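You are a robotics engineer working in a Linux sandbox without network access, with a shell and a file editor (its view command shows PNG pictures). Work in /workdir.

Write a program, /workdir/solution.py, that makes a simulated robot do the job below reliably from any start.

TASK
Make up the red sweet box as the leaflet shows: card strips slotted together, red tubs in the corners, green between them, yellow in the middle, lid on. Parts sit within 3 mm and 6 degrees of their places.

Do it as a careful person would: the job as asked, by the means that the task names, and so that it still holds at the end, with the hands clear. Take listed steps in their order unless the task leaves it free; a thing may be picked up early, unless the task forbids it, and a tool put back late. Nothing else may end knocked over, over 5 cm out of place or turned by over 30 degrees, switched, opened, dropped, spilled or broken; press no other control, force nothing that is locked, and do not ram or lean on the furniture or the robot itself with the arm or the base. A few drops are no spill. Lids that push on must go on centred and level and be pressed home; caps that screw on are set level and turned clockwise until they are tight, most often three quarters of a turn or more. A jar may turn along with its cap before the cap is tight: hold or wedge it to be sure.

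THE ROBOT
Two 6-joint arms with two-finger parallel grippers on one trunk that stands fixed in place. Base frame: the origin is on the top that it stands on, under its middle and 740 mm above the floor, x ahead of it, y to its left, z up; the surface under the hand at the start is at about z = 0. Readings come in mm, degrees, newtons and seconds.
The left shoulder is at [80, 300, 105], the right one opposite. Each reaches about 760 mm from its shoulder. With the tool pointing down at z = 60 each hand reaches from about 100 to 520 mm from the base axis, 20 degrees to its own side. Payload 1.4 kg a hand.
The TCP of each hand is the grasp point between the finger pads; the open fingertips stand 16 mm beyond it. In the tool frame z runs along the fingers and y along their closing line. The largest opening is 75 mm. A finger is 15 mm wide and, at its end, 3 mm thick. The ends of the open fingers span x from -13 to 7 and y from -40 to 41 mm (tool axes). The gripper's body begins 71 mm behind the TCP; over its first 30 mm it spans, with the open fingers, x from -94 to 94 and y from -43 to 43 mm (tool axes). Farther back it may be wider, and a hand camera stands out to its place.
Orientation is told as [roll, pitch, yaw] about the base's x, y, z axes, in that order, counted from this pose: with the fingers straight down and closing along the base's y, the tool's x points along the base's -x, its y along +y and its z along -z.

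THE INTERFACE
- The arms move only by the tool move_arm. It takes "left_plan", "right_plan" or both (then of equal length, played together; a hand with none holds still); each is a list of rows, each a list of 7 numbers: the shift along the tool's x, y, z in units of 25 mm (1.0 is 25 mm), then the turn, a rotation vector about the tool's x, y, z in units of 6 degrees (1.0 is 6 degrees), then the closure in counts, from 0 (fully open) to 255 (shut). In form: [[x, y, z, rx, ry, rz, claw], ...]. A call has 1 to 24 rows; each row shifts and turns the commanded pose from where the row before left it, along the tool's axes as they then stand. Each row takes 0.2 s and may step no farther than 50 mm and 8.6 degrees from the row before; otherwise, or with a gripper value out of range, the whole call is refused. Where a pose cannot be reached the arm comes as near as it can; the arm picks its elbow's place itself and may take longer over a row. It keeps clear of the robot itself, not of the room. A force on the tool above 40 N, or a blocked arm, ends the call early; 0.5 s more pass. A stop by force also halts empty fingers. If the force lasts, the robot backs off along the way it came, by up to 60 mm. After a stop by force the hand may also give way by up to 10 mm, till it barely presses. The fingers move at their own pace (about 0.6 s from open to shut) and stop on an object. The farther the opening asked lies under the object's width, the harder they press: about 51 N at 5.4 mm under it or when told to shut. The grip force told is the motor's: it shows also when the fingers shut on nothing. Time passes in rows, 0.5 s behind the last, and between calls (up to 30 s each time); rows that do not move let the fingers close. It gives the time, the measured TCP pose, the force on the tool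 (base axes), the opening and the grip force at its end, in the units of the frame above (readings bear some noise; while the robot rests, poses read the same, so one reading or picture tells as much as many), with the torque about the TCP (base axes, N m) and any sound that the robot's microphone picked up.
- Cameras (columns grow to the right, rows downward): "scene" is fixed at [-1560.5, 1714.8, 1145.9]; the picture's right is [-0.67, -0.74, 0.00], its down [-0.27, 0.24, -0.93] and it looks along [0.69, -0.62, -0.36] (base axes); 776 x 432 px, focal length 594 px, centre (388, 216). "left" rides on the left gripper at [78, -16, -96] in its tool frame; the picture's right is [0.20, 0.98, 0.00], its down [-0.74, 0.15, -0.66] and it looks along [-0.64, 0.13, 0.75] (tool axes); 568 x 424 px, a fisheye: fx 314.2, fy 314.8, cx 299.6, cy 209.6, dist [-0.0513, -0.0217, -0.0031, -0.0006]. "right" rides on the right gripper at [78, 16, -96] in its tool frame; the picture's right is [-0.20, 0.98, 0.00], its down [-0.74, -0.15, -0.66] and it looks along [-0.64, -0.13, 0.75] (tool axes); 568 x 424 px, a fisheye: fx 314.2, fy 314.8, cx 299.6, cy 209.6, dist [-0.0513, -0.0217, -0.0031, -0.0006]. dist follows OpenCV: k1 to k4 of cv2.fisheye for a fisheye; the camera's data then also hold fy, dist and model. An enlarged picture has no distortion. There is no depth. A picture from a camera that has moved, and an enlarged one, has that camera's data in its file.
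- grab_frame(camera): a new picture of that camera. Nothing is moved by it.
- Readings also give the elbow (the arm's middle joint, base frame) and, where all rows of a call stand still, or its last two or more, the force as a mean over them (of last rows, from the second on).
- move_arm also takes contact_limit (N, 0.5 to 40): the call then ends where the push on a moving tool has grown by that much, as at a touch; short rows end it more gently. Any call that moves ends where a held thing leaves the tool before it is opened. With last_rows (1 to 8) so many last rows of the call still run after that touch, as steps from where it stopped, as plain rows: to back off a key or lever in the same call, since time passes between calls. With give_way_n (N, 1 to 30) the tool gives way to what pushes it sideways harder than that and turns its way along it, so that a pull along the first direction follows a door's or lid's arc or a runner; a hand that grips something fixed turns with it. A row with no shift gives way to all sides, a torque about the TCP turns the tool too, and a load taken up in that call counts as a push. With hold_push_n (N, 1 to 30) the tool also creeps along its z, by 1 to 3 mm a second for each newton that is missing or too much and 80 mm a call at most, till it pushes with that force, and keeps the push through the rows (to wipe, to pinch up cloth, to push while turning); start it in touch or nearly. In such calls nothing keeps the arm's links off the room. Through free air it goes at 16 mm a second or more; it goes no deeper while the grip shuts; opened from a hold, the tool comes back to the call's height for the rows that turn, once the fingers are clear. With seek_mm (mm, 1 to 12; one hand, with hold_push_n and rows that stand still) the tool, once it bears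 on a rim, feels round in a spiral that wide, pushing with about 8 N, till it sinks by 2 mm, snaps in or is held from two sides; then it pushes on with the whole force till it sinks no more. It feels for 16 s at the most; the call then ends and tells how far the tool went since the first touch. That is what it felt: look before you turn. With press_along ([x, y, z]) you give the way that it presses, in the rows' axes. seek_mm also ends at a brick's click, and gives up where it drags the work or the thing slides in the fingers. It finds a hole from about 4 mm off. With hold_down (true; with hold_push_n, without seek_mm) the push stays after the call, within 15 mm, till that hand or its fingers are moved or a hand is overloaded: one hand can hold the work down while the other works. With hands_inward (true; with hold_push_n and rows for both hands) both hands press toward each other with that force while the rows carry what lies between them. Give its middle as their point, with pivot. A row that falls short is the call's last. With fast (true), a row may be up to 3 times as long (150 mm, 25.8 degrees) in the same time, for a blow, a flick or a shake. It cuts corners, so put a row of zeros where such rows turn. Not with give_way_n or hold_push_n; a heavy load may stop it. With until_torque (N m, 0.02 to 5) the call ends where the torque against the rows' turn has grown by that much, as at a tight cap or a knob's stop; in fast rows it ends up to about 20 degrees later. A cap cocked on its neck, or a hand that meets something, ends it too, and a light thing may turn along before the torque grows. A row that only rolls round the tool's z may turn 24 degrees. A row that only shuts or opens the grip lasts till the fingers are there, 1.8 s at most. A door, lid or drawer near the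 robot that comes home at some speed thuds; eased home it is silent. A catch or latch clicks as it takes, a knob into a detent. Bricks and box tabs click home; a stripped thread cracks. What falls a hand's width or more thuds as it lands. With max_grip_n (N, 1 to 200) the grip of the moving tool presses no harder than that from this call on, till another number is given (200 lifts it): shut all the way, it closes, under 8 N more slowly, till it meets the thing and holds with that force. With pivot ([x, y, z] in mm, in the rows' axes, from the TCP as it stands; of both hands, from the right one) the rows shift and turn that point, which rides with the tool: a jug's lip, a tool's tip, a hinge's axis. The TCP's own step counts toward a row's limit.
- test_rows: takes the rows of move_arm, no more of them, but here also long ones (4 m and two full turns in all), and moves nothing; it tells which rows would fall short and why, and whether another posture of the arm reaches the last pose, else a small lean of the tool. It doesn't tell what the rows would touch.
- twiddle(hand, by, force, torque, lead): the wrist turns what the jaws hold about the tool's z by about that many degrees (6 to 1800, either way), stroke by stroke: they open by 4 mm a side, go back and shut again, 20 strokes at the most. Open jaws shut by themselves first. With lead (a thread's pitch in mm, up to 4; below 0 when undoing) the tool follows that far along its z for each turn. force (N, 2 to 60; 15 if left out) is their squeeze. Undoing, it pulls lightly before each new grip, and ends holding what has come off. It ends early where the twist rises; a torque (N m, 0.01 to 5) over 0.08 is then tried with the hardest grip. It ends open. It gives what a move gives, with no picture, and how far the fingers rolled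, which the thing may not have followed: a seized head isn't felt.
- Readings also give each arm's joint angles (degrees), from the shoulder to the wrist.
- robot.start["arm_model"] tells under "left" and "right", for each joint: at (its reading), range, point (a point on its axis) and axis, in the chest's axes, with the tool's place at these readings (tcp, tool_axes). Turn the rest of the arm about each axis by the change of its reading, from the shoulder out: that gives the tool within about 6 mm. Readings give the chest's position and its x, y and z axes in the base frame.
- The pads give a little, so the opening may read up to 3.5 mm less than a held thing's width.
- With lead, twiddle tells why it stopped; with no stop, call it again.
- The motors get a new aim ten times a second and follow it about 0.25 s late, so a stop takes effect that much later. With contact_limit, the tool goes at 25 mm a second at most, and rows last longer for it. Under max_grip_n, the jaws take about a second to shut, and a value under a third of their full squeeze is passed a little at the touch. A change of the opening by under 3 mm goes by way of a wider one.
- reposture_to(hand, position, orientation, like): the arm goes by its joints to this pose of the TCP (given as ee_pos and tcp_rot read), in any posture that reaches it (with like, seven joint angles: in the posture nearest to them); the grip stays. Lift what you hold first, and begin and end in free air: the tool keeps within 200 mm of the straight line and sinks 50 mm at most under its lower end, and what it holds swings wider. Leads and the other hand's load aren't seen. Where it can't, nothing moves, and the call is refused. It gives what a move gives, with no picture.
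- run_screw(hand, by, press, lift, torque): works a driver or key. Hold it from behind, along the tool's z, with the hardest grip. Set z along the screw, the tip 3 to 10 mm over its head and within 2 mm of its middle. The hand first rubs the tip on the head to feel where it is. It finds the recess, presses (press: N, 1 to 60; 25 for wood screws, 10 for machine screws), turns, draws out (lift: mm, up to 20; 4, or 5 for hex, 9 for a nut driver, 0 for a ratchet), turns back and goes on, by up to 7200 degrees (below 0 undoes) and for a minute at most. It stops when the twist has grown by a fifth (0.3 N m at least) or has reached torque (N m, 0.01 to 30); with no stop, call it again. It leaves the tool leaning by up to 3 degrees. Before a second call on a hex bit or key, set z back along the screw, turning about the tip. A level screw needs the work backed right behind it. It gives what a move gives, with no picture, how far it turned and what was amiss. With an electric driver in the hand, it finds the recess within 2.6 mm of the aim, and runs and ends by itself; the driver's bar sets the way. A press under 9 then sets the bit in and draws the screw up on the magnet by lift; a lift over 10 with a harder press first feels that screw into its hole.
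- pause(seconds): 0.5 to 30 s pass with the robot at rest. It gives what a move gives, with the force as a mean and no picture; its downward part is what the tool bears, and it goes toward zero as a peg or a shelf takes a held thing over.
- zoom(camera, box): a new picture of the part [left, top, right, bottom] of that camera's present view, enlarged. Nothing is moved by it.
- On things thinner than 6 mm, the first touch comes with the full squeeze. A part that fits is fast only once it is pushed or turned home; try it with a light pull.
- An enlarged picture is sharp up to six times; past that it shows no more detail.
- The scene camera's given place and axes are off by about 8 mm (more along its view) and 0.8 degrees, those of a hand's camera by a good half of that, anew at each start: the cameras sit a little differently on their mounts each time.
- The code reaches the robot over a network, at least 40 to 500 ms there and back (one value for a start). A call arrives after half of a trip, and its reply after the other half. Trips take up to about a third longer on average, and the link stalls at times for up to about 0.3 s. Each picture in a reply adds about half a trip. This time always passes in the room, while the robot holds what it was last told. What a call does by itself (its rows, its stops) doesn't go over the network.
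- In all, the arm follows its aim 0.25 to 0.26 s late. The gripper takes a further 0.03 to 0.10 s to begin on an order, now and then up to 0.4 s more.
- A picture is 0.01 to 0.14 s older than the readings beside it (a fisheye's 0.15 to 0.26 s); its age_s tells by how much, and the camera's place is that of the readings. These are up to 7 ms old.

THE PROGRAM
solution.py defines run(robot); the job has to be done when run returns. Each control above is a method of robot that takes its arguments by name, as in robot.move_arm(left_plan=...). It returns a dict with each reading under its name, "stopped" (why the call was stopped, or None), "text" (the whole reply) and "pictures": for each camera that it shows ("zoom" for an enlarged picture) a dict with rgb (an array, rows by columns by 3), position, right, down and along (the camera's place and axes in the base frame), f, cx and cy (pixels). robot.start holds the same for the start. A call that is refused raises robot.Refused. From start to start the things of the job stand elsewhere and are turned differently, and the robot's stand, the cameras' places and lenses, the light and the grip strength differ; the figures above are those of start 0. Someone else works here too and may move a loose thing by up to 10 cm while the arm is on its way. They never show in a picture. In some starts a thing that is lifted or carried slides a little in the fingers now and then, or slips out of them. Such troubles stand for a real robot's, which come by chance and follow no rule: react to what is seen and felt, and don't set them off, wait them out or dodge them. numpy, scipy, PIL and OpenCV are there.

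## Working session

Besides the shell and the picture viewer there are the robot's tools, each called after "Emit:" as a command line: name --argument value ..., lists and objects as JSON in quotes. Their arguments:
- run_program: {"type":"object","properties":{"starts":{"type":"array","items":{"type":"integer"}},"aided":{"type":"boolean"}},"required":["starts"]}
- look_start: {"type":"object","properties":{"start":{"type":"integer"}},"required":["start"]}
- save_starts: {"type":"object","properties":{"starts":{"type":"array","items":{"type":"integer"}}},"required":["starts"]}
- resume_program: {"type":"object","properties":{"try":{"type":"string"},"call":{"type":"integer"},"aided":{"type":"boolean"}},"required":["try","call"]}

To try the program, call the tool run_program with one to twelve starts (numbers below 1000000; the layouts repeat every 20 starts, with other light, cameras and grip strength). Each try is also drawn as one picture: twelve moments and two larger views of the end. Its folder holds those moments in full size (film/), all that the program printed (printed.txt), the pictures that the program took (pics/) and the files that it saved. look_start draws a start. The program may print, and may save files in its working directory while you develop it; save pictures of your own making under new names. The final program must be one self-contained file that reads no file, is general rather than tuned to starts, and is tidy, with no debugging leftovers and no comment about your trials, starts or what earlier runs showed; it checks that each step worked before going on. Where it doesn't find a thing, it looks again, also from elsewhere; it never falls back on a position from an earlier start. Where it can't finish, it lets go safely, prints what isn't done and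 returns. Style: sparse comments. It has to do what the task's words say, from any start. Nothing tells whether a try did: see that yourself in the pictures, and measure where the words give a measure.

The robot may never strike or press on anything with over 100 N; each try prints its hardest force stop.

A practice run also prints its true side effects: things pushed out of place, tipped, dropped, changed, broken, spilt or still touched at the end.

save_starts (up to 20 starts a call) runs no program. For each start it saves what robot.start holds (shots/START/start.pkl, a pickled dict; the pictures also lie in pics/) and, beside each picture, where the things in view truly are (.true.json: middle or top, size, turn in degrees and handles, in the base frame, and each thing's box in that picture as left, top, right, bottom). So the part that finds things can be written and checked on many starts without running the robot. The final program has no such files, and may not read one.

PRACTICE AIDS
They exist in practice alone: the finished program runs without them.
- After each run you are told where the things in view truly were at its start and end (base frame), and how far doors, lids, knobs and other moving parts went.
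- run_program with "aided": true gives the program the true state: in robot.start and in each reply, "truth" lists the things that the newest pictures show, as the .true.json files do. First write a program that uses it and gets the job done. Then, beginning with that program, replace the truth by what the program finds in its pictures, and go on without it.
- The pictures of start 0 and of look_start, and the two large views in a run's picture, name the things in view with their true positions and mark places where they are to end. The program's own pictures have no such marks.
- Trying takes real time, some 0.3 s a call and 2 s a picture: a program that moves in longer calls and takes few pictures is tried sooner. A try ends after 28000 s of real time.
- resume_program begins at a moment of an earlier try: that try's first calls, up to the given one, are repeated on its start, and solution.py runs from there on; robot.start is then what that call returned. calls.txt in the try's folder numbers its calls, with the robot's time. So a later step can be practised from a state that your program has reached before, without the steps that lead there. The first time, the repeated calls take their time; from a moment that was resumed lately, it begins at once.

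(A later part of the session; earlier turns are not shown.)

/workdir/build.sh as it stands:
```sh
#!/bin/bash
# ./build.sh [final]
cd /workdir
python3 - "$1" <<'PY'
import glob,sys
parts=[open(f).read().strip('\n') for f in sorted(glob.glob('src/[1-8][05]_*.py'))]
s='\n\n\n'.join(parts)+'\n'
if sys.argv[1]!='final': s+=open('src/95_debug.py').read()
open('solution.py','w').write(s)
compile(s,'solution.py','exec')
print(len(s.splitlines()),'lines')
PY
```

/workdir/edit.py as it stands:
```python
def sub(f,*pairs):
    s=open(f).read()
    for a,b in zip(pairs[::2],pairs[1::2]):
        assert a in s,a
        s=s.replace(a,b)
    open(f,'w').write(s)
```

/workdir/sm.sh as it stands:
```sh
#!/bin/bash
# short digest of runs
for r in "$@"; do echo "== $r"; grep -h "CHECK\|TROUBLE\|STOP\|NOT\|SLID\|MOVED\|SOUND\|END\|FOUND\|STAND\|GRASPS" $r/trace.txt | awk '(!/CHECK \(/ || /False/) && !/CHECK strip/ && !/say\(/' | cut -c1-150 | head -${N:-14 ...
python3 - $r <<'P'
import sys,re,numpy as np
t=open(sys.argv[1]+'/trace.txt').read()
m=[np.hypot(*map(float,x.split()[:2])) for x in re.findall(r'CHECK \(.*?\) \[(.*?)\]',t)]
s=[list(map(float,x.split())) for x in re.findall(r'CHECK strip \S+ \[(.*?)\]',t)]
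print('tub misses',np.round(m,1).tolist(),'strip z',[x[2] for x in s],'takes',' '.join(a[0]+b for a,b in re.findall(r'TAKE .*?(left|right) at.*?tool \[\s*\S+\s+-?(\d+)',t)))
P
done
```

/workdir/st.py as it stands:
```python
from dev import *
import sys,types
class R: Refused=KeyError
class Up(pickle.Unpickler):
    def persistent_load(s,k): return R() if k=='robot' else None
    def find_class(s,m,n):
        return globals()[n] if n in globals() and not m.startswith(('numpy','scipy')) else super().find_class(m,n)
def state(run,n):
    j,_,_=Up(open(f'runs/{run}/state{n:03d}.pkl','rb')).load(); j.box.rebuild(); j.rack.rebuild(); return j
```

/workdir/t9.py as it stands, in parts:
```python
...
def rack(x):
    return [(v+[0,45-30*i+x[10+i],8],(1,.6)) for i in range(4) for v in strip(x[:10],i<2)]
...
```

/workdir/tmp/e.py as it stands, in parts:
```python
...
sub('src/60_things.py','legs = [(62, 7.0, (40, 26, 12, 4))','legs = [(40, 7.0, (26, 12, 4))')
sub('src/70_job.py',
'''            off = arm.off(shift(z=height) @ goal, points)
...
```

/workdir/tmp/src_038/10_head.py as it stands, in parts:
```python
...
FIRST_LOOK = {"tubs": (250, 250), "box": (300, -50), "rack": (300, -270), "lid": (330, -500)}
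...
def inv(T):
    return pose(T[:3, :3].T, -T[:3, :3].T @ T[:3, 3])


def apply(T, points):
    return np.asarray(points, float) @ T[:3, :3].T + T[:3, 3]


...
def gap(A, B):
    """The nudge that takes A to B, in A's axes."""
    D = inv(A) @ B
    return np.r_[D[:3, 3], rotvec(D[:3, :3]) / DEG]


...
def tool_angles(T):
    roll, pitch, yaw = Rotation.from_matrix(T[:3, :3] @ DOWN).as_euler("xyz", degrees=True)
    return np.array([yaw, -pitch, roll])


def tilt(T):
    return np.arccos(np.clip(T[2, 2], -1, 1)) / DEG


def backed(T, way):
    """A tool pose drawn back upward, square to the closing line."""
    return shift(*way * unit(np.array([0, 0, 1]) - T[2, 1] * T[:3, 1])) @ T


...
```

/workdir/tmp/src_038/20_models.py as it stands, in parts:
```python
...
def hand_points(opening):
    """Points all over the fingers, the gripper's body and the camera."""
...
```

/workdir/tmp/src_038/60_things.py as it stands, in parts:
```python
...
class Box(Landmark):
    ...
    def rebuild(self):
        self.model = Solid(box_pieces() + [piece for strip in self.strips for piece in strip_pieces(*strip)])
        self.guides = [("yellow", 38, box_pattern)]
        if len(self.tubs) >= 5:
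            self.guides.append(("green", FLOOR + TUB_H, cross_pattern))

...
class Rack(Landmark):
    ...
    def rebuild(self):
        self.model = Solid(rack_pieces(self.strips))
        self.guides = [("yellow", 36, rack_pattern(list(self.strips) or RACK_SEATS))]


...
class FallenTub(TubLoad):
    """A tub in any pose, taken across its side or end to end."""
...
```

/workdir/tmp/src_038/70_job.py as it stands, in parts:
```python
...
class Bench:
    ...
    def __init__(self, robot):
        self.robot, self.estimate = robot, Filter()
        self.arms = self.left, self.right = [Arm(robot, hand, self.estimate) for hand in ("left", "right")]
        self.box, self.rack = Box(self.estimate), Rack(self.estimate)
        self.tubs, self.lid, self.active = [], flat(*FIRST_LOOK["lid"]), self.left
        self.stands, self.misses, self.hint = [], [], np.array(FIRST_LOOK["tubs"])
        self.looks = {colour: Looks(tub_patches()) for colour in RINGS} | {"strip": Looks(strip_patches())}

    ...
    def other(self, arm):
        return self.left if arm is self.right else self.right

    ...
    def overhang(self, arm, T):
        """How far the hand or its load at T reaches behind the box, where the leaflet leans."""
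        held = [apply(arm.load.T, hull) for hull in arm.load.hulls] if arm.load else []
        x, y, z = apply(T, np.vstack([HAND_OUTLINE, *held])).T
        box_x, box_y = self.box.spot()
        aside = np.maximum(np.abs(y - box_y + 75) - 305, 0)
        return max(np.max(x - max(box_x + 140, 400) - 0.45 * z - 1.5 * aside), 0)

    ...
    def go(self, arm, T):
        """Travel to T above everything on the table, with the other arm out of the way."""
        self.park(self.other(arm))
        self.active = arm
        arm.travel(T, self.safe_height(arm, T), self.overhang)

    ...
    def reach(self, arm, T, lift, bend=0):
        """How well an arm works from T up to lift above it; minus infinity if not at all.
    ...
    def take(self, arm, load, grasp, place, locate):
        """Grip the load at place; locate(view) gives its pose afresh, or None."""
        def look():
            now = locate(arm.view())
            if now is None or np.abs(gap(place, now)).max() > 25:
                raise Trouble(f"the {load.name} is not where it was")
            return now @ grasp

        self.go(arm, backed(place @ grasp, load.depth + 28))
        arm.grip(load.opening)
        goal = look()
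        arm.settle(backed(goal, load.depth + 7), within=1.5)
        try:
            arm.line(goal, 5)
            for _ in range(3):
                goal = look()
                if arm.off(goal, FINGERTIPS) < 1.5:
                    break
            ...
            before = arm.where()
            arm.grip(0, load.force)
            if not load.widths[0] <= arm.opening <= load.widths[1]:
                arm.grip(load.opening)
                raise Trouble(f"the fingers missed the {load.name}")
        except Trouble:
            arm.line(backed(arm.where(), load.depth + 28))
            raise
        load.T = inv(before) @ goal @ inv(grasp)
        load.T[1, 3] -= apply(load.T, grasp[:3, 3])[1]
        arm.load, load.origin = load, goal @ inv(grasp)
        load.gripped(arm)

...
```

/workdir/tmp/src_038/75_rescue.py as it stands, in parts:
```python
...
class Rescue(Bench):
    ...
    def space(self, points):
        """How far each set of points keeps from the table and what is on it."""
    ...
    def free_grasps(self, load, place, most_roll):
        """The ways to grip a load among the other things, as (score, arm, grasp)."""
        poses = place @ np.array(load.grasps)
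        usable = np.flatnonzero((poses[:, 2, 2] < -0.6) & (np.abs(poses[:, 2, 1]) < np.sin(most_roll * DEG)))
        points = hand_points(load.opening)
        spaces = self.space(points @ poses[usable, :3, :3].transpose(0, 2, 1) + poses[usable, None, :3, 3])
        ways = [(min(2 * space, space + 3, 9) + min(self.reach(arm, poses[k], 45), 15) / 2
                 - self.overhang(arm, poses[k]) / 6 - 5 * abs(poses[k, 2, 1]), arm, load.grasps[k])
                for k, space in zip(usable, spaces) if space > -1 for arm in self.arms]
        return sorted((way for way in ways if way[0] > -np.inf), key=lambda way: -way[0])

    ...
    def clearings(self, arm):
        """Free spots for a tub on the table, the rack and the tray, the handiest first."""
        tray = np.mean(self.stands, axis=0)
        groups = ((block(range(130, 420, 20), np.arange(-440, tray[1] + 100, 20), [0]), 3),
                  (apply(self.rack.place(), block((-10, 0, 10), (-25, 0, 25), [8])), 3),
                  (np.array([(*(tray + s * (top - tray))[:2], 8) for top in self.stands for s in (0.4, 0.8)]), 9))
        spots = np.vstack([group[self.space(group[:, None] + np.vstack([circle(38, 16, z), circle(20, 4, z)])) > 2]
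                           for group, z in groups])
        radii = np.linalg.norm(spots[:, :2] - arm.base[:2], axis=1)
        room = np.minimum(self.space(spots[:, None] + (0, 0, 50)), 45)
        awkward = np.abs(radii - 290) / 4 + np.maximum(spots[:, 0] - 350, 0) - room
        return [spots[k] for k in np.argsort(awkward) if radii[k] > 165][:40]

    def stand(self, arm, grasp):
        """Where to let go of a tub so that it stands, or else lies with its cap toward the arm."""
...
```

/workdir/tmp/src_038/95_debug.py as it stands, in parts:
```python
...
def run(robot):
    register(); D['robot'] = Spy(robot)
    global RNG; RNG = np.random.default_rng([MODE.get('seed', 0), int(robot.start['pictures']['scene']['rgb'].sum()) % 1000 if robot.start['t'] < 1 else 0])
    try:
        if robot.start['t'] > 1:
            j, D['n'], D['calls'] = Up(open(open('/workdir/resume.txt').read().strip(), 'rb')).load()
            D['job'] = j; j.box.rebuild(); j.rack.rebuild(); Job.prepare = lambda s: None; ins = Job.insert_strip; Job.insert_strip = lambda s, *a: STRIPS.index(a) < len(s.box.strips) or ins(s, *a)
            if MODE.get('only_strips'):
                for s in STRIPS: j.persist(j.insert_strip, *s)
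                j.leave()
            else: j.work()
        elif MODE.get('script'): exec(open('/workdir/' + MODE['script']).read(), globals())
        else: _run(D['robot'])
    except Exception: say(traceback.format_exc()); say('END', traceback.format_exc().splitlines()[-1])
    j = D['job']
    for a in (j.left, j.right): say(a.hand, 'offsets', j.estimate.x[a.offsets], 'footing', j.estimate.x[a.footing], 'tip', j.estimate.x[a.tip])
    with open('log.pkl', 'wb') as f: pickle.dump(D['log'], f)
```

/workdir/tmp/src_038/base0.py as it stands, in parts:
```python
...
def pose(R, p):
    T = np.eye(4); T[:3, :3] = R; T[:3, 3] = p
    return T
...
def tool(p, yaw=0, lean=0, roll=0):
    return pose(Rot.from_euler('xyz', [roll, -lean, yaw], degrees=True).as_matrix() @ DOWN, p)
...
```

Emit:
run_program --starts '[25,26,29,32,33,34,37,38]'

```text
start 25: the program ran to its end; ended at 1409 s after 842 calls; force stops 0; side effects: none; picture: runs/039_start25/film.png
truly, at the start (base frame, mm): red sweet box middle [262.0, -104.0, 20.0], turned -90.0 degrees; slotted card strip middle [255.0, -265.0, 25.0], turned -9.0 degrees; slotted card strip middle [250.0, -295.0, 25.0], turned -9.0 degrees; slotted card strip middle [246.0, -324.0, 25.0], turned -9.0 degrees; slotted card strip middle [241.0, -354.0, 25.0], turned -9.0 degrees; pistachio tub middle [178.0, 253.0, 35.0], turned -110.0 degrees; red date tub middle [185.0, 169.0, 35.0], turned -63.0 degrees; red date tub middle [192.0, 85.0, 35.0], turned -66.0 degrees; kumquat tub middle [261.0, 260.0, 35.0], turned -69.0 degrees; pistachio tub middle [269.0, 176.0, 35.0], turned -72.0 degrees; red date tub middle [276.0, 93.0, 35.0], turned -75.0 degrees; pistachio tub middle [345.0, 267.0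, 35.0], turned -78.0 degrees; pistachio tub middle [352.0, 184.0, 35.0], turned -81.0 degrees; red date tub middle [359.0, 100.0, 35.0], turned -84.0 degrees; sweet box lid middle [280.0, -510.0, 36.0], turned -90.0 degrees; strip rack middle [248.0, -309.0, 10.0], turned -99.0 degrees
truly, at the end (base frame, mm): red sweet box middle [262.0, -104.0, 20.0], turned -90.0 degrees; slotted card strip middle [262.0, -72.0, 23.0], turned 0.0 degrees; slotted card strip middle [262.0, -135.0, 23.0], turned 0.0 degrees; slotted card strip middle [294.0, -103.0, 23.0], turned 90.0 degrees; slotted card strip middle [231.0, -104.0, 23.0], turned 90.0 degrees; pistachio tub middle [262.0, -40.0, 33.0], turned 176.0 degrees; red date tub middle [326.0, -41.0, 33.0], turned 28.0 degrees; red date tub middle [326.0, -167.0, 33.0], turned -167.0 degrees; kumquat tub middle [263.0, -105.0, 33.0], turned -125.0 degrees; pistachio tub middle [263.0, -167.0, 33.0], turned -95.0 degrees; red date tub middle [198.0, -41.0, 33.0], turned 1.0 degrees; pistachio tub middle [325.0, -103.0, 33.0], turned -122.0 degrees; pistachio tub middle [199.0, -104.0, 33.0], turned -80.0 degrees; red date tub middle [199.0, -168.0, 33.0], turned -95.0 degrees; sweet box lid middle [262.0, -104.0, 58.0], turned 0.0 degrees; strip rack middle [248.0, -310.0, 10.0], turned -99.0 degrees
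The box is made up.

start 26: the program ran to its end; ended at 1503 s after 814 calls; force stops 0; side effects: none; picture: runs/039_start26/film.png
truly, at the start (base frame, mm): red sweet box middle [297.0, -51.0, 20.0], turned -87.0 degrees; slotted card strip middle [282.0, -216.0, 25.0], turned 5.0 degrees; slotted card strip middle [285.0, -246.0, 25.0], turned 5.0 degrees; slotted card strip middle [287.0, -276.0, 25.0], turned 5.0 degrees; slotted card strip middle [290.0, -306.0, 25.0], turned 5.0 degrees; pistachio tub middle [230.0, 318.0, 35.0], turned -117.0 degrees; red date tub middle [227.0, 234.0, 35.0], turned -70.0 degrees; red date tub middle [224.0, 150.0, 35.0], turned -73.0 degrees; kumquat tub middle [314.0, 315.0, 35.0], turned -76.0 degrees; pistachio tub middle [311.0, 231.0, 35.0], turned -79.0 degrees; red date tub middle [308.0, 147.0, 35.0], turned -82.0 degrees; pistachio tub middle [398.0, 312.0, 35.0], turned -85.0 degrees; pistachio tub middle [395.0, 228.0, 35.0], turned -88.0 degrees; red date tub middle [384.0, 156.0, 35.0], turned -7.0 degrees; sweet box lid middle [425.0, -523.0, 36.0], turned -96.0 degrees; white tub tray middle [311.0, 231.0, 7.0], turned -92.0 degrees
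truly, at the end (base frame, mm): red sweet box middle [297.0, -51.0, 20.0], turned -87.0 degrees; slotted card strip middle [295.0, -20.0, 23.0], turned 3.0 degrees; slotted card strip middle [298.0, -83.0, 23.0], turned 3.0 degrees; slotted card strip middle [329.0, -49.0, 23.0], turned 93.0 degrees; slotted card strip middle [266.0, -53.0, 23.0], turned 93.0 degrees; pistachio tub middle [234.0, -55.0, 33.0], turned -147.0 degrees; red date tub middle [237.0, -118.0, 33.0], turned 125.0 degrees; red date tub middle [231.0, 9.0, 33.0], turned 9.0 degrees; kumquat tub middle [297.0, -50.0, 33.0], turned -130.0 degrees; pistachio tub middle [301.0, -114.0, 33.0], turned -133.0 degrees; red date tub middle [364.0, -110.0, 33.0], turned -91.0 degrees; pistachio tub middle [361.0, -48.0, 33.0], turned -127.0 degrees; pistachio tub middle [294.0, 12.0, 33.0], turned 152.0 degrees; red date tub middle [357.0, 16.0, 33.0], turned -68.0 degrees; sweet box lid middle [296.0, -52.0, 58.0], turned 3.0 degrees; strip rack middle [286.0, -261.0, 10.0], turned -85.0 degrees
The box is made up.

start 29: the program ran to its end; ended at 1348 s after 880 calls; force stops 0; side effects: none; picture: runs/039_start29/film.png
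truly, at the start (base frame, mm): 
truly, at the end (base frame, mm): red sweet box middle [323.0, -98.0, 20.0], turned -86.0 degrees; slotted card strip middle [321.0, -67.0, 23.0], turned 4.0 degrees; slotted card strip middle [325.0, -129.0, 23.0], turned 4.0 degrees; slotted card strip middle [354.0, -96.0, 23.0], turned 94.0 degrees; slotted card strip middle [291.0, -101.0, 23.0], turned 94.0 degrees; pistachio tub middle [318.0, -35.0, 33.0], turned 155.0 degrees; red date tub middle [390.0, -157.0, 33.0], turned -165.0 degrees; red date tub middle [265.0, -166.0, 33.0], turned -154.0 degrees; kumquat tub middle [323.0, -99.0, 33.0], turned -127.0 degrees; pistachio tub middle [326.0, -161.0, 33.0], turned -96.0 degrees; red date tub middle [256.0, -39.0, 33.0], turned 3.0 degrees; pistachio tub middle [386.0, -93.0, 33.0], turned -132.0 degrees; pistachio tub middle [259.0, -102.0, 33.0], turned -100.0 degrees; red date tub middle [382.0, -31.0, 33.0], turned -168.0 degrees; sweet box lid middle [323.0, -98.0, 58.0], turned 4.0 degrees; strip rack middle [316.0, -296.0, 10.0], turned -93.0 degrees
The box is made up.

start 32: the program ran to its end; ended at 2207 s after 1254 calls; force stops 0; side effects: none; picture: runs/039_start32/film.png
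truly, at the start (base frame, mm): 
truly, at the end (base frame, mm): red sweet box middle [304.0, -51.0, 20.0], turned -95.0 degrees; slotted card strip middle [307.0, -19.0, 23.0], turned -6.0 degrees; slotted card strip middle [301.0, -82.0, 23.0], turned -6.0 degrees; slotted card strip middle [335.0, -54.0, 23.0], turned 85.0 degrees; slotted card strip middle [272.0, -47.0, 23.0], turned 85.0 degrees; pistachio tub middle [309.0, 12.0, 33.0], turned -59.0 degrees; red date tub middle [247.0, 18.0, 33.0], turned -33.0 degrees; red date tub middle [234.0, -108.0, 33.0], turned -168.0 degrees; kumquat tub middle [304.0, -51.0, 33.0], turned -96.0 degrees; pistachio tub middle [240.0, -46.0, 33.0], turned -84.0 degrees; red date tub middle [361.0, -120.0, 33.0], turned 158.0 degrees; pistachio tub middle [366.0, -57.0, 33.0], turned -135.0 degrees; pistachio tub middle [298.0, -113.0, 33.0], turned -151.0 degrees; red date tub middle [372.0, 6.0, 33.0], turned -20.0 degrees; sweet box lid middle [303.0, -50.0, 58.0], turned -5.0 degrees; strip rack middle [292.0, -264.0, 10.0], turned -84.0 degrees
The box is made up.

start 33: the program ran to its end; ended at 1165 s after 633 calls; force stops 0; side effects: none; picture: runs/039_start33/film.png
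truly, at the start (base frame, mm): red sweet box middle [253.0, -154.0, 20.0], turned -88.0 degrees; slotted card strip middle [282.0, -301.0, 25.0], turned -2.0 degrees; slotted card strip middle [281.0, -331.0, 25.0], turned -2.0 degrees; slotted card strip middle [280.0, -361.0, 25.0], turned -2.0 degrees; slotted card strip middle [279.0, -391.0, 25.0], turned -2.0 degrees; pistachio tub middle [191.0, 214.0, 35.0], turned -115.0 degrees; red date tub middle [191.0, 130.0, 35.0], turned -68.0 degrees; red date tub middle [191.0, 46.0, 35.0], turned -71.0 degrees; kumquat tub middle [275.0, 214.0, 35.0], turned -74.0 degrees; pistachio tub middle [275.0, 130.0, 35.0], turned -77.0 degrees; red date tub middle [275.0, 46.0, 35.0], turned -80.0 degrees; pistachio tub middle [359.0, 214.0, 35.0], turned -83.0 degrees; pistachio tub middle [359.0, 130.0, 35.0], turned -86.0 degrees; red date tub middle [359.0, 46.0, 35.0], turned -89.0 degrees; sweet box lid middle [296.0, -585.0, 36.0], turned -95.0 degrees; strip rack middle [281.0, -346.0, 10.0], turned -92.0 degrees
truly, at the end (base frame, mm): red sweet box middle [253.0, -154.0, 20.0], turned -88.0 degrees; slotted card strip middle [251.0, -123.0, 23.0], turned 2.0 degrees; slotted card strip middle [253.0, -186.0, 23.0], turned 2.0 degrees; slotted card strip middle [284.0, -153.0, 23.0], turned 92.0 degrees; slotted card strip middle [221.0, -156.0, 23.0], turned 92.0 degrees; pistachio tub middle [250.0, -92.0, 33.0], turned -169.0 degrees; red date tub middle [318.0, -214.0, 33.0], turned -167.0 degrees; red date tub middle [192.0, -219.0, 33.0], turned -134.0 degrees; kumquat tub middle [253.0, -154.0, 33.0], turned -95.0 degrees; pistachio tub middle [255.0, -218.0, 33.0], turned -75.0 degrees; red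 date tub middle [187.0, -94.0, 33.0], turned 0.0 degrees; pistachio tub middle [190.0, -157.0, 33.0], turned -80.0 degrees; pistachio tub middle [316.0, -152.0, 33.0], turned -108.0 degrees; red date tub middle [314.0, -88.0, 33.0], turned -86.0 degrees; sweet box lid middle [252.0, -155.0, 58.0], turned 2.0 degrees; strip rack middle [281.0, -348.0, 10.0], turned -92.0 degrees
The box is made up.

start 34: the program ran to its end; ended at 1034 s after 583 calls; force stops 0; side effects: none; picture: runs/039_start34/film.png
truly, at the start (base frame, mm): red sweet box middle [220.0, -140.0, 20.0], turned -89.0 degrees; slotted card strip middle [243.0, -303.0, 25.0], turned 14.0 degrees; slotted card strip middle [250.0, -332.0, 25.0], turned 14.0 degrees; slotted card strip middle [257.0, -361.0, 25.0], turned 14.0 degrees; slotted card strip middle [265.0, -390.0, 25.0], turned 14.0 degrees; pistachio tub middle [186.0, 212.0, 35.0], turned -117.0 degrees; red date tub middle [183.0, 128.0, 35.0], turned -70.0 degrees; red date tub middle [180.0, 44.0, 35.0], turned -73.0 degrees; kumquat tub middle [270.0, 209.0, 35.0], turned -76.0 degrees; pistachio tub middle [267.0, 125.0, 35.0], turned -79.0 degrees; red date tub middle [264.0, 41.0, 35.0], turned -82.0 degrees; pistachio tub middle [352.0, 221.0, 35.0], turned 11.0 degrees; pistachio tub middle [351.0, 122.0, 35.0], turned -88.0 degrees; red date tub middle [348.0, 38.0, 35.0], turned -91.0 degrees; sweet box lid middle [340.0, -604.0, 36.0], turned -60.0 degrees; sweet set leaflet middle [519.0, -146.0, 133.0], turned -91.0 degrees
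truly, at the end (base frame, mm): red sweet box middle [220.0, -140.0, 20.0], turned -89.0 degrees; slotted card strip middle [220.0, -108.0, 23.0], turned 1.0 degrees; slotted card strip middle [221.0, -171.0, 23.0], turned 1.0 degrees; slotted card strip middle [252.0, -140.0, 23.0], turned 91.0 degrees; slotted card strip middle [189.0, -141.0, 23.0], turned 91.0 degrees; pistachio tub middle [220.0, -77.0, 33.0], turned -174.0 degrees; red date tub middle [282.0, -76.0, 33.0], turned -82.0 degrees; red date tub middle [159.0, -203.0, 33.0], turned -164.0 degrees; kumquat tub middle [221.0, -140.0, 33.0], turned -100.0 degrees; pistachio tub middle [222.0, -203.0, 33.0], turned -47.0 degrees; red date tub middle [157.0, -78.0, 33.0], turned 11.0 degrees; pistachio tub middle [283.0, -139.0, 33.0], turned -1.0 degrees; pistachio tub middle [157.0, -140.0, 33.0], turned -88.0 degrees; red date tub middle [285.0, -201.0, 33.0], turned 178.0 degrees; sweet box lid middle [221.0, -140.0, 58.0], turned 1.0 degrees; strip rack middle [254.0, -347.0, 10.0], turned -76.0 degrees
The box is made up.

start 37: the program ran to its end; ended at 1838 s after 1064 calls; force stops 0; side effects: none; picture: runs/039_start37/film.png
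truly, at the start (base frame, mm): 
truly, at the end (base frame, mm): 
Not done: 8 tubs, 1 lid not in place, because the right arm was stopped on its way.

start 38: the program ran to its end; ended at 1208 s after 746 calls; force stops 0; side effects: none; picture: runs/039_start38/film.png
truly, at the start (base frame, mm): 
truly, at the end (base frame, mm): red sweet box middle [328.0, 2.0, 20.0], turned -93.0 degrees; slotted card strip middle [330.0, 33.0, 23.0], turned -3.0 degrees; slotted card strip middle [326.0, -29.0, 23.0], turned -3.0 degrees; slotted card strip middle [360.0, 1.0, 23.0], turned 87.0 degrees; slotted card strip middle [297.0, 3.0, 23.0], turned 87.0 degrees; pistachio tub middle [331.0, 66.0, 33.0], turned -172.0 degrees; red date tub middle [268.0, 68.0, 33.0], turned 169.0 degrees; red date tub middle [394.0, 62.0, 33.0], turned 7.0 degrees; kumquat tub middle [328.0, 1.0, 33.0], turned -120.0 degrees; pistachio tub middle [265.0, 5.0, 33.0], turned 52.0 degrees; red date tub middle [388.0, -64.0, 33.0], turned -125.0 degrees; pistachio tub middle [325.0, -60.0, 33.0], turned -128.0 degrees; pistachio tub middle [391.0, -1.0, 33.0], turned -120.0 degrees; red date tub middle [262.0, -58.0, 33.0], turned 136.0 degrees; sweet box lid middle [328.0, 3.0, 58.0], turned -2.0 degrees; white tub tray middle [373.0, 266.0, 7.0], turned -87.0 degrees
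The box is made up.
```

```bash
cd /workdir; N=40 ./sm.sh runs/039_start37; N=12 ./sm.sh runs/039_start32
```

```text
== runs/039_start37
[239 p58 ] STOP EMULATED: the held thing left the tool []
[239 p58 ] TROUBLE the green tub has slipped from the fingers
[323 p84 ] FOUND green [507.6 139.9  24. ] tilt 94 truth []
[323 p84 ] GRASPS FallenTub 28 -0.8
[323 p84 ] STAND [ 152.  -236.5   35.8] [-120.   30.    0.] tilt 90
[346 p87 ] STOP None [('left hand out of reach, approached as far as the arm can', 'row 3 (row 3: the arm would meet the other arm; short by 6.0 mm an
[347 p87 ] STOP None [('left hand out of reach, approached as far as the arm can', 'row 2 (row 2: the arm would meet the other arm; short by 6.0 mm an
[348 p87 ] STOP None [('left hand out of reach, approached as far as the arm can', 'row 2 (row 2: the arm would meet the other arm; short by 6.0 mm an
[349 p87 ] STOP None [('left hand out of reach, approached as far as the arm can', 'row 2 (row 2: the arm would meet the other arm; short by 6.0 mm an
[350 p87 ] STOP None [('left hand out of reach, approached as far as the arm can', 'row 2 (row 2: the arm would meet the other arm; short by 5.0 mm an
[351 p87 ] STOP None [('left hand out of reach, approached as far as the arm can', 'row 2 (row 2: the arm would meet the other arm; short by 4.0 mm an
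[352 p87 ] STOP None [('left hand out of reach, approached as far as the arm can', 'row 3 (row 3: the arm would meet the other arm; short by 3.0 mm an
[449 p114] FOUND green [ 176.8 -307.    24. ] tilt 83 truth []
[449 p114] GRASPS FallenTub 63 16.0
[449 p114] STAND [ 319.2 -304.4   51.6] [120. -35.   0.] tilt 25
[450 p114] STOP None [('right hand out of reach, approached as far as the arm can', "row 16 (row 16: the arm would meet the robot's body; short by 4.0
[450 p114] TROUBLE the right arm was stopped on its way
[536 p140] FOUND green [ 177.1 -305.7   24.3] tilt 86 truth []
[536 p140] GRASPS FallenTub 65 16.5
[536 p140] STAND [ 319.2 -304.3   51.4] [120. -35.   0.] tilt 25
[537 p140] STOP None [('right hand out of reach, approached as far as the arm can', "row 15 (row 15: the arm would meet the robot's body; short by 5.0
[537 p140] TROUBLE the right arm was stopped on its way
[623 p166] FOUND green [ 177.6 -306.8   24.4] tilt 86 truth []
[623 p166] GRASPS FallenTub 63 16.1
[623 p166] STAND [ 319.2 -304.3   51.5] [120. -35.   0.] tilt 25
[624 p166] STOP None [('right hand out of reach, approached as far as the arm can', "row 15 (row 15: the arm would meet the robot's body; short by 3.0
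[624 p166] TROUBLE the right arm was stopped on its way
[710 p192] FOUND green [ 176.5 -305.2   24.1] tilt 85 truth []
[710 p192] GRASPS FallenTub 63 16.2
[710 p192] STAND [ 319.2 -304.2   51.6] [120. -35.   0.] tilt 25
[711 p192] STOP None [('right hand out of reach, approached as far as the arm can', "row 15 (row 15: the arm would meet the robot's body; short by 3.0
[711 p192] TROUBLE the right arm was stopped on its way
[798 p218] FOUND green [ 176.9 -305.4   24. ] tilt 85 truth []
[798 p218] GRASPS FallenTub 64 16.2
[798 p218] STAND [ 319.2 -304.3   51.6] [120. -35.   0.] tilt 25
[799 p218] STOP None [('right hand out of reach, approached as far as the arm can', "row 15 (row 15: the arm would meet the robot's body; short by 3.0
[799 p218] TROUBLE the right arm was stopped on its way
[886 p244] FOUND green [ 177.2 -307.1   24.3] tilt 85 truth []
[886 p244] GRASPS FallenTub 69 16.2
[886 p244] STAND [ 319.1 -304.2   51.5] [120. -35.   0.] tilt 25
tub misses [1.2] strip z [0.2, 0.2, 0.0, 0.5] takes r0 r0 r0 r0 l10 l20 l25 r22 r25 r25 r25 r25 r24 r23 r28
== runs/039_start32
[118 p33 ] STOP EMULATED: the held thing left the tool []
[118 p33 ] TROUBLE the strip has slipped from the fingers
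[131 p37 ] FOUND strip [ 277.1 -317.7   25. ] tilt 1 truth []
[131 p37 ] GRASPS StrayStrip 51 16.5
[145 p42 ] load strip 0.98/142 [-7.1 -0.   0.2 -0.1  0.7  0. ] SLID
[215 p56 ] STOP EMULATED: the held thing left the tool []
[215 p56 ] TROUBLE the yellow tub has slipped from the fingers
[311 p86 ] FOUND yellow [352.7 172.9  34.9] tilt 91 truth []
[311 p86 ] GRASPS FallenTub 0 []
[443 p124] FOUND yellow [355.8 169.8  37.7] tilt 83 truth []
[443 p124] GRASPS FallenTub 0 []
[571 p161] FOUND yellow [361.4 159.9  27.3] tilt 4 truth []
tub misses [0.5, 0.8, 0.3, 0.9, 0.8, 0.5, 0.5, 0.1, 0.4, 0.6, 0.7, 0.2, 0.9, 0.7, 0.5, 0.5, 0.4, 0.4] strip z [0.2, 0.2, 0.4, 0.2] takes r0 r0 r0 r0 r0 l10 l20 l20 l16 l6 l0 r37 r10 l10 l10 r20 l20 l0 l0 l20 r10 r10
```

```bash
cd /workdir && grep -v "settle\|sight\|LOCATE\| tubs " runs/039_start37/trace.txt | awk -F'[][ ]+' '$2>=225 && $2<=540' | cut -c1-260 | head -70; ls runs/039_start37/state*; grep -n "class Chain" -A50 src/40_kinematics.py
```

```text
[225 p55 ] load yellow tub 0.98/81 [ 0.  0. -0.  0. -0.  0.] 
[225 p55 ] RELEASE yellow tub tool [-58.2  10.   -0.3] load in box [ 0.6  0.3 61.8  0.1 -0.1]
[226 p55 ] grip 64 -> 63.9 0.1 moved [ 0.  -0.1 -0.  -0.   0.   0. ]
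[228 p56 ] CHECK (0, 0) [1.1 0.5 0.1] True
[228 p56 ] TAKE green tub left at [339.6 278.8  58.4] tool [-0. 20. -0.]
[231 p56 ] grip 68 -> 67.9 0.1 moved [ 0.1  0.5  0.1 -0.   0.  -0.1]
[237 p58 ] grip 0 -> 52.4 31.5 moved [ 0.3  0.1  0.4 -0.1  0.1 -0.1]
[239 p58 ] STOP EMULATED: the held thing left the tool []
[239 p58 ] TROUBLE the green tub has slipped from the fingers
[323 p84 ] FOUND green [507.6 139.9  24. ] tilt 94 truth []
[323 p84 ] GRASPS FallenTub 28 -0.8
[323 p84 ] STAND [ 152.  -236.5   35.8] [-120.   30.    0.] tilt 90
[323 p84 ] TAKE green tub left at [534.5 139.7  21.9] tool [ 0.5 25.5 -2.1]
[327 p84 ] grip 72 -> 71.9 0.0 moved [ 0.2 -0.4 -0.   0.2  0.1 -0. ]
[341 p87 ] grip 0 -> 49.6 25.3 moved [-0.3  0.2 -0.1 -0.  -0.  -0.1]
[346 p87 ] STOP None [('left hand out of reach, approached as far as the arm can', 'row 3 (row 3: the arm would meet the other arm; short by 6.0 mm and 0.0 degrees)')]
[347 p87 ] STOP None [('left hand out of reach, approached as far as the arm can', 'row 2 (row 2: the arm would meet the other arm; short by 6.0 mm and 1.0 degrees)')]
[348 p87 ] STOP None [('left hand out of reach, approached as far as the arm can', 'row 2 (row 2: the arm would meet the other arm; short by 6.0 mm and 1.0 degrees)')]
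[349 p87 ] STOP None [('left hand out of reach, approached as far as the arm can', 'row 2 (row 2: the arm would meet the other arm; short by 6.0 mm and 0.0 degrees)')]
[350 p87 ] STOP None [('left hand out of reach, approached as far as the arm can', 'row 2 (row 2: the arm would meet the other arm; short by 5.0 mm and 1.0 degrees)')]
[351 p87 ] STOP None [('left hand out of reach, approached as far as the arm can', 'row 2 (row 2: the arm would meet the other arm; short by 4.0 mm and 1.0 degrees)')]
[352 p87 ] STOP None [('left hand out of reach, approached as far as the arm can', 'row 3 (row 3: the arm would meet the other arm; short by 3.0 mm and 0.0 degrees)')]
[352 p87 ] push z 46.1 miss [ 0.2 -0.3 19.2] [-0.7 -0.7  0.3] F [  4.  -17.5   4.1] lag [0. 0. 0. 0. 0. 0.]
[353 p87 ] push z 44.6 miss [ 1.1 -0.6  8.3] [-0.4 -0.8  0.2] F [ 0.1  1.9 -1.2] lag [-0.1  1.4  0.6 -0.5 -0.3 -0.3]
[354 p87 ] push z 47.5 miss [3.2 2.3 8.1] [-0.8 -0.8  0.3] F [-1.2  5.7 -3.1] lag [ 0.7  2.8 -2.9  1.8  0.5  0.6]
[355 p87 ] push z 46.1 miss [ 2.2  1.4 11.7] [-0.7 -1.4  0.5] F [-5.5 15.7 -4.7] lag [ 0.4  3.  -2.6  1.6 -0.  -0. ]
[356 p87 ] push z 46.0 miss [3.3 1.8 4.8] [-0.4 -0.8  0.1] F [-1.4  4.6 -1.8] lag [ 0.7  2.2 -1.6  0.8  0.9  0.6]
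[357 p87 ] RELEASE green tub tool [-120.    31.     1.2] load in box [ -98.6 -179.8   49.6   90.3   -9. ]
[358 p87 ] grip 74 -> 74.4 0.0 moved [-1.5 -0.1 -1.6  0.  -0.3  0.1]
[449 p114] FOUND green [ 176.8 -307.    24. ] tilt 83 truth []
[449 p114] GRASPS FallenTub 63 16.0
[449 p114] STAND [ 319.2 -304.4   51.6] [120. -35.   0.] tilt 25
[449 p114] TAKE green tub right at [ 157.2 -325.3   27.3] tool [39.6 22.7  6.6]
[450 p114] STOP None [('right hand out of reach, approached as far as the arm can', "row 16 (row 16: the arm would meet the robot's body; short by 4.0 mm and 6.0 degrees)")]
[450 p114] TROUBLE the right arm was stopped on its way
[536 p140] FOUND green [ 177.1 -305.7   24.3] tilt 86 truth []
[536 p140] GRASPS FallenTub 65 16.5
[536 p140] STAND [ 319.2 -304.3   51.4] [120. -35.   0.] tilt 25
[536 p140] TAKE green tub right at [ 158.2 -324.9   26.4] tool [45.8 25.6 -0.6]
[537 p140] STOP None [('right hand out of reach, approached as far as the arm can', "row 15 (row 15: the arm would meet the robot's body; short by 5.0 mm and 6.0 degrees)")]
[537 p140] TROUBLE the right arm was stopped on its way
runs/039_start37/state000.pkl
runs/039_start37/state002.pkl
runs/039_start37/state004.pkl
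runs/039_start37/state018.pkl
runs/039_start37/state027.pkl
runs/039_start37/state042.pkl
runs/039_start37/state048.pkl
runs/039_start37/state051.pkl
runs/039_start37/state081.pkl
runs/039_start37/state1062.pkl
runs/039_start37/state1064.pkl
runs/039_start37/state113.pkl
runs/039_start37/state147.pkl
runs/039_start37/state178.pkl
runs/039_start37/state228.pkl
runs/039_start37/state359.pkl
7:class Chain:
8-    """An arm's joints (degrees): a swivel, three parallel hinges and a crossed wrist pair."""
9-
10-    def __init__(self, start, hand):
11-        model = start["arm_model"][hand]
12-        real = np.linalg.norm(model["axis"], axis=1) > 0.5
13-        chest = pose(np.array(start["chest axes"]).T, start["chest position"])
14-        self.at, self.range = np.array(model["at"])[real], np.array(model["range"])[real]
15-        self.points = apply(chest, np.array(model["point"])[real])
16-        self.axes = unit(np.array(model["axis"])[real] @ chest[:3, :3].T)
17-        u, _, v = np.linalg.svd(np.array(model["tool_axes"]).T)
18-        self.home = chest @ pose(u @ v, model["tcp"])
19-        self.wrist = self.points[5] + self.axes[5] * ((self.points[4] - self.points[5]) @ self.axes[5])
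20-
21-    def turn(self, joint, angle):
22-        R = rot(self.axes[joint] * angle * DEG)
23-        return pose(R, self.points[joint] - R @ self.points[joint])
24-
25-    def forward(self, q):
26-        T = self.home
27-        for joint in range(5, -1, -1):
28-            T = self.turn(joint, q[joint] - self.at[joint]) @ T
29-        return T
30-
31-    def inverse(self, T):
32-        """Joint angles for a pose; the elbow comes out negative where it is too far away."""
33-        a, p = self.axes, self.points
34-        moved = T @ inv(self.home)
35-        swivel = angle_about(a[0], self.wrist - p[0], apply(moved, self.wrist) - p[0])
36-        moved = self.turn(0, -swivel) @ moved
37-        last = moved[:3, :3] @ a[5]
38-        tilt = np.sign(a[1] @ np.cross(a[4], a[5])) * (np.arcsin(a[1] @ last) - np.arcsin(a[1] @ a[5])) / DEG
39-        pitch = angle_about(a[1], self.turn(4, tilt)[:3, :3] @ a[5], last)
40-        R = rot(a[1] * pitch * DEG)
41-        reach = apply(moved, self.wrist) + R @ (p[3] - self.wrist) - p[1]
42-        upper, fore = p[2] - p[1], p[3] - p[2]
43-        cosine = (reach @ reach - upper @ upper - fore @ fore) / 2 / np.sqrt((upper @ upper) * (fore @ fore))
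44-        bend = np.arccos(max(cosine, -1)) / DEG if cosine < 1 else 100 * (1 - cosine)
45-        elbow = bend - angle_about(a[1], upper, fore)
46-        shoulder = angle_about(a[1], apply(self.turn(2, elbow), p[3]) - p[1], reach)
47-        roll = angle_about(a[5], a[4], (R @ self.turn(4, tilt)[:3, :3]).T @ moved[:3, :3] @ a[4])
48-        return self.at + [swivel, shoulder, elbow, pitch - shoulder - elbow, tilt, roll]
49-
50-    def room(self, q):
51-        """Degrees left to the nearest joint limit; a stretched elbow counts as one."""
52-        left = np.minimum(q - self.range[:, 0], self.range[:, 1] - q)
53-        return min(left.min(), (q[2] - 12) / 3)
```

```bash
cd /workdir && cat > t67.py <<'EOF'
from st import *
j=state('039_start37',228)
j2=state('039_start37',359)
print('box',j.box.place()[:3,3],'rack',j.rack.place()[:3,3],'lid',j.lid[:3,3],'tray',np.mean(j.stands,0))
print([(t.colour,t.top.round().tolist()) for t in j2.tubs])
j=j2
arm=j.left
sp=j.clearings(arm); print(np.array(sp).round().astype(int).tolist())
print(np.array(j.clearings(j.right)).round().astype(int).tolist())
place=pose(np.array([[0,0,1],[0,1,0],[-1,0,0.]]),(534.5,139.7,21.9))
G=tool((0,0,0),0.5,25.5,-2.1)
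k=min(range(len(FallenTub.grasps)),key=lambda k: np.linalg.norm(gap(G,place@FallenTub.grasps[k])[3:]))
g=FallenTub.grasps[k]; print(place@g)
goal=j.stand(arm,g); print(goal[:3,3],tool_angles(goal),tilt(goal@inv(g)))
for s in sp[:40:4]:
    print(s,[ (yaw,round(j.reach(arm,tool((s[0],s[1],30),yaw,25),45)),round(j.space(apply(tool((s[0],s[1],30),yaw,25),hand_points(74))))) for yaw in range(-180,180,30) if j.reach(arm,tool((s[0],s[1],30),yaw,25),45)>-99])
EOF
python3 t67.py
```

```text
box [242.67 -82.27   0.  ] rack [ 306.33 -286.13    0.  ] lid [ 311.44 -530.74    0.4 ] tray [255.84 171.59  59.94]
[('green', [266.0, 193.0, 60.0]), ('green', [352.0, 199.0, 58.0]), ('green', [167.0, 289.0, 59.0]), ('red', [186.0, 102.0, 62.0]), ('red', [183.0, 188.0, 61.0]), ('red', [356.0, 114.0, 59.0]), ('red', [268.0, 108.0, 60.0])]
[[130, -240, 0], [150, -240, 0], [130, -260, 0], [150, -260, 0], [130, -280, 0], [150, -280, 0], [130, -300, 0], [150, -300, 0], [291, -264, 8], [301, -262, 8], [311, -260, 8], [130, -320, 0], [390, -20, 0], [150, -320, 0], [170, -320, 0], [297, -288, 8], [306, -286, 8], [390, -40, 0], [316, -284, 8], [130, -340, 0], [150, -340, 0], [170, -340, 0], [390, -60, 0], [302, -313, 8], [312, -311, 8], [321, -309, 8], [130, -360, 0], [390, -80, 0], [150, -360, 0], [170, -360, 0], [390, -100, 0], [130, -380, 0], [150, -380, 0], [170, -380, 0], [390, -120, 0], [410, 0, 0], [130, -400, 0], [150, -400, 0], [170, -400, 0], [390, -140, 0]]
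[[321, -309, 8], [316, -284, 8], [311, -260, 8], [312, -311, 8], [306, -286, 8], [301, -262, 8], [302, -313, 8], [297, -288, 8], [291, -264, 8], [210, -420, 0], [170, -440, 0], [190, -420, 0], [150, -440, 0], [390, -160, 0], [390, -380, 0], [390, -140, 0], [390, -120, 0], [390, -100, 0], [390, -80, 0], [390, -60, 0], [390, -40, 0], [390, -20, 0], [410, -380, 0], [410, -400, 0], [410, -160, 0], [410, -140, 0], [410, -120, 0], [410, -100, 0], [410, -80, 0], [410, -60, 0], [410, -40, 0], [410, -20, 0], [410, 0, 0]]
[[ -0.87   0.     0.5  525.5 ]
 [  0.     1.     0.   139.7 ]
 [ -0.5    0.    -0.87  21.9 ]
 [  0.     0.     0.     1.  ]]
[ 130. -258.   29.] [-90.  30.   0.] 89.99999999999999
[ 130. -240.    0.] [(-90, 16, 12)]
[ 130. -280.    0.] []
[ 291.22 -263.91    8.  ] []
[390. -20.   0.] [(-120, 18, 1), (-90, 19, -2), (-60, 19, -2), (-30, 19, 8), (0, 19, 12), (30, 18, 7)]
[ 306.31 -286.21    8.  ] []
[ 150. -340.    0.] []
[ 311.62 -310.64    8.  ] []
[ 150. -360.    0.] []
[ 150. -380.    0.] []
[ 130. -400.    0.] []
```

```bash
cd /workdir && python3 - <<'EOF'
from edit import sub
sub('src/75_rescue.py','''        radii = np.linalg.norm(spots[:, :2] - arm.base[:2], axis=1)
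''','''        radii, others = distance.cdist([arm.base[:2], self.other(arm).base[:2]], spots[:, :2])
''','''if radii[k] > 165][:40]''','''if min(radii[k], others[k]) > 165][:40]''',
'''        """The ways to grip a load among the other things, as (score, arm, grasp)."""
''','''        """The ways to grip a load among the other things, as (score, arm, grasp); those that failed come late."""
        def flaws(T):
            return 5 * abs(T[2, 1]) + sum(max(12 - np.linalg.norm(gap(failed, T)) / 4, 0) for failed in self.failed)

''','''self.overhang(arm, poses[k]) / 6 - 5 * abs(poses[k, 2, 1]), arm''','''self.overhang(arm, poses[k]) / 6 - flaws(poses[k]), arm''')
sub('src/70_job.py','''        self.stands, self.misses, self.hint = [], [], np.array(FIRST_LOOK["tubs"])
''','''        self.stands, self.misses, self.failed, self.hint = [], [], [], np.array(FIRST_LOOK["tubs"])
''','''        self.go(arm, backed(place @ grasp, load.depth + 28))
''','''        self.failed.append(place @ grasp)
        self.go(arm, backed(place @ grasp, load.depth + 28))
''','''        load.T = inv(before) @ goal @ inv(grasp)
''','''        self.failed.pop()
        load.T = inv(before) @ goal @ inv(grasp)
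''')
sub('src/95_debug.py',"D['job'] = j; j.box.rebuild();","D['job'] = j; j.__dict__.setdefault('failed', []); j.box.rebuild();")
EOF
sed -i "s/j.box.rebuild(); j.rack.rebuild(); return j/j.__dict__.setdefault('failed',[]); j.box.rebuild(); j.rack.rebuild(); return j/" st.py
echo '{}' > mode.json; ./build.sh; echo /workdir/runs/039_start37/state359.pkl > resume.txt; sed -n 357,361p runs/039_start37/calls.txt; awk 'length>120' src/[1-8]*.py
```

```text
2234 lines
357 563.1 s move_arm
358 564.5 s move_arm
359 567.0 s move_arm
360 572.4 s move_arm
361 576.2 s move_arm
```

Emit:
resume_program --try "039_start37" --call 359 --aided true

```text
start 37: the program ran to its end; ended at 1633 s after 684 calls; force stops 0; side effects: none; picture: runs/040_start37/film.png
truly, at the start (base frame, mm): 
truly, at the end (base frame, mm): red sweet box middle [240.0, -91.0, 20.0], turned -94.0 degrees; slotted card strip middle [242.0, -59.0, 23.0], turned -4.0 degrees; slotted card strip middle [237.0, -122.0, 23.0], turned -4.0 degrees; slotted card strip middle [272.0, -93.0, 23.0], turned 86.0 degrees; slotted card strip middle [208.0, -88.0, 23.0], turned 86.0 degrees; pistachio tub middle [244.0, -28.0, 33.0], turned -106.0 degrees; red date tub middle [307.0, -32.0, 33.0], turned -114.0 degrees; red date tub middle [299.0, -158.0, 33.0], turned -174.0 degrees; kumquat tub middle [241.0, -90.0, 33.0], turned -132.0 degrees; pistachio tub middle [236.0, -153.0, 33.0], turned -101.0 degrees; red date tub middle [181.0, -22.0, 33.0], turned -3.0 degrees; pistachio tub middle [177.0, -86.0, 33.0], turned -36.0 degrees; pistachio tub middle [303.0, -94.0, 33.0], turned -87.0 degrees; red date tub middle [173.0, -150.0, 33.0], turned 165.0 degrees; sweet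 box lid middle [239.0, -91.0, 58.0], turned -4.0 degrees; strip rack middle [297.0, -297.0, 10.0], turned -80.0 degrees
[450 p114] TROUBLE the right arm was stopped on its way
```

```bash
cd /workdir && N=30 ./sm.sh runs/040_start37; grep -h "TAKE\|RELEASE" runs/040_start37/trace.txt | head -8 | cut -c1-150
```

```text
== runs/040_start37
[449 p114] FOUND green [ 177.4 -305.9   24.4] tilt 86 truth []
[449 p114] GRASPS FallenTub 66 16.1
[449 p114] STAND [ 319.2 -304.4   51.5] [120. -35.   0.] tilt 25
[450 p114] STOP None [('right hand out of reach, approached as far as the arm can', "row 15 (row 15: the arm would meet the robot's body; short by 3.0
[450 p114] TROUBLE the right arm was stopped on its way
[537 p140] FOUND green [ 177.  -306.2   24. ] tilt 84 truth []
[537 p140] GRASPS FallenTub 67 16.2
[537 p140] STAND [ 303.5 -308.2   37.2] [  0. -15.   0.] tilt 93
[645 p168] FOUND green [ 325.2 -317.9   34.6] tilt 86 truth []
[645 p168] GRASPS FallenTub 109 16.2
[645 p168] STAND [ 321.5 -308.6   55.4] [ 90. -35.  -0.] tilt 1
[906 p218] load red tub 0.89/75 [  0.2  -0.1 -13.2   0.    0.1  -0. ] SLID
[1015 p241] load lid 1.00/115 [-0.3  0.2 -4.9  0.2 -0.   0.9] SLID
[1043 p244] CHECK lid [ 0.1 -0.1  0.1  0.1 -0.1 -0.3]
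tub misses [0.5, 0.5, 1.1, 0.2, 0.9, 0.8, 1.1, 0.6, 1.4, 0.3, 0.7, 1.0, 0.1, 1.0, 0.6, 1.2, 0.7] strip z [] takes r25 r23 r49 r10 l20 l10 l0 r10 l20 r20 r20 r10
[449 p114] TAKE green tub right at [ 158.  -324.6   26.3] tool [41.4 25.9  5. ]
[537 p140] TAKE green tub right at [ 157.5 -324.6   26.7] tool [ 44.4 -23.8   3.3]
[556 p142] RELEASE green tub tool [  0.1 -15.1   0.3] load in box [  55.8 -226.    34.7   49.   -83.1]
[645 p168] TAKE green tub right at [ 298.3 -318.    36.6] tool [-4.7 49.6  6.2]
[665 p170] RELEASE green tub tool [ 89.6 -35.5  -0. ] load in box [  84.6 -225.1   63.     0.9   -0. ]
[670 p171] TAKE green tub right at [ 323.  -307.8   62.5] tool [-0. 10.  0.]
[695 p177] RELEASE green tub tool [32.1  9.6  0.1] load in box [-63.2   0.5  61.9   0.    0. ]
[705 p179] TAKE green tub left at [262.1 189.1  58.6] tool [-33.  20.   0.]
```

```bash
cd /workdir && rm -rf tmp/src_040 && cp -r src tmp/src_040 && echo '{"tub":0.3,"strip":0.1,"lid":0.3,"quiet":true,"seed":9}' > mode.json && ./build.sh
```

```text
2234 lines
```

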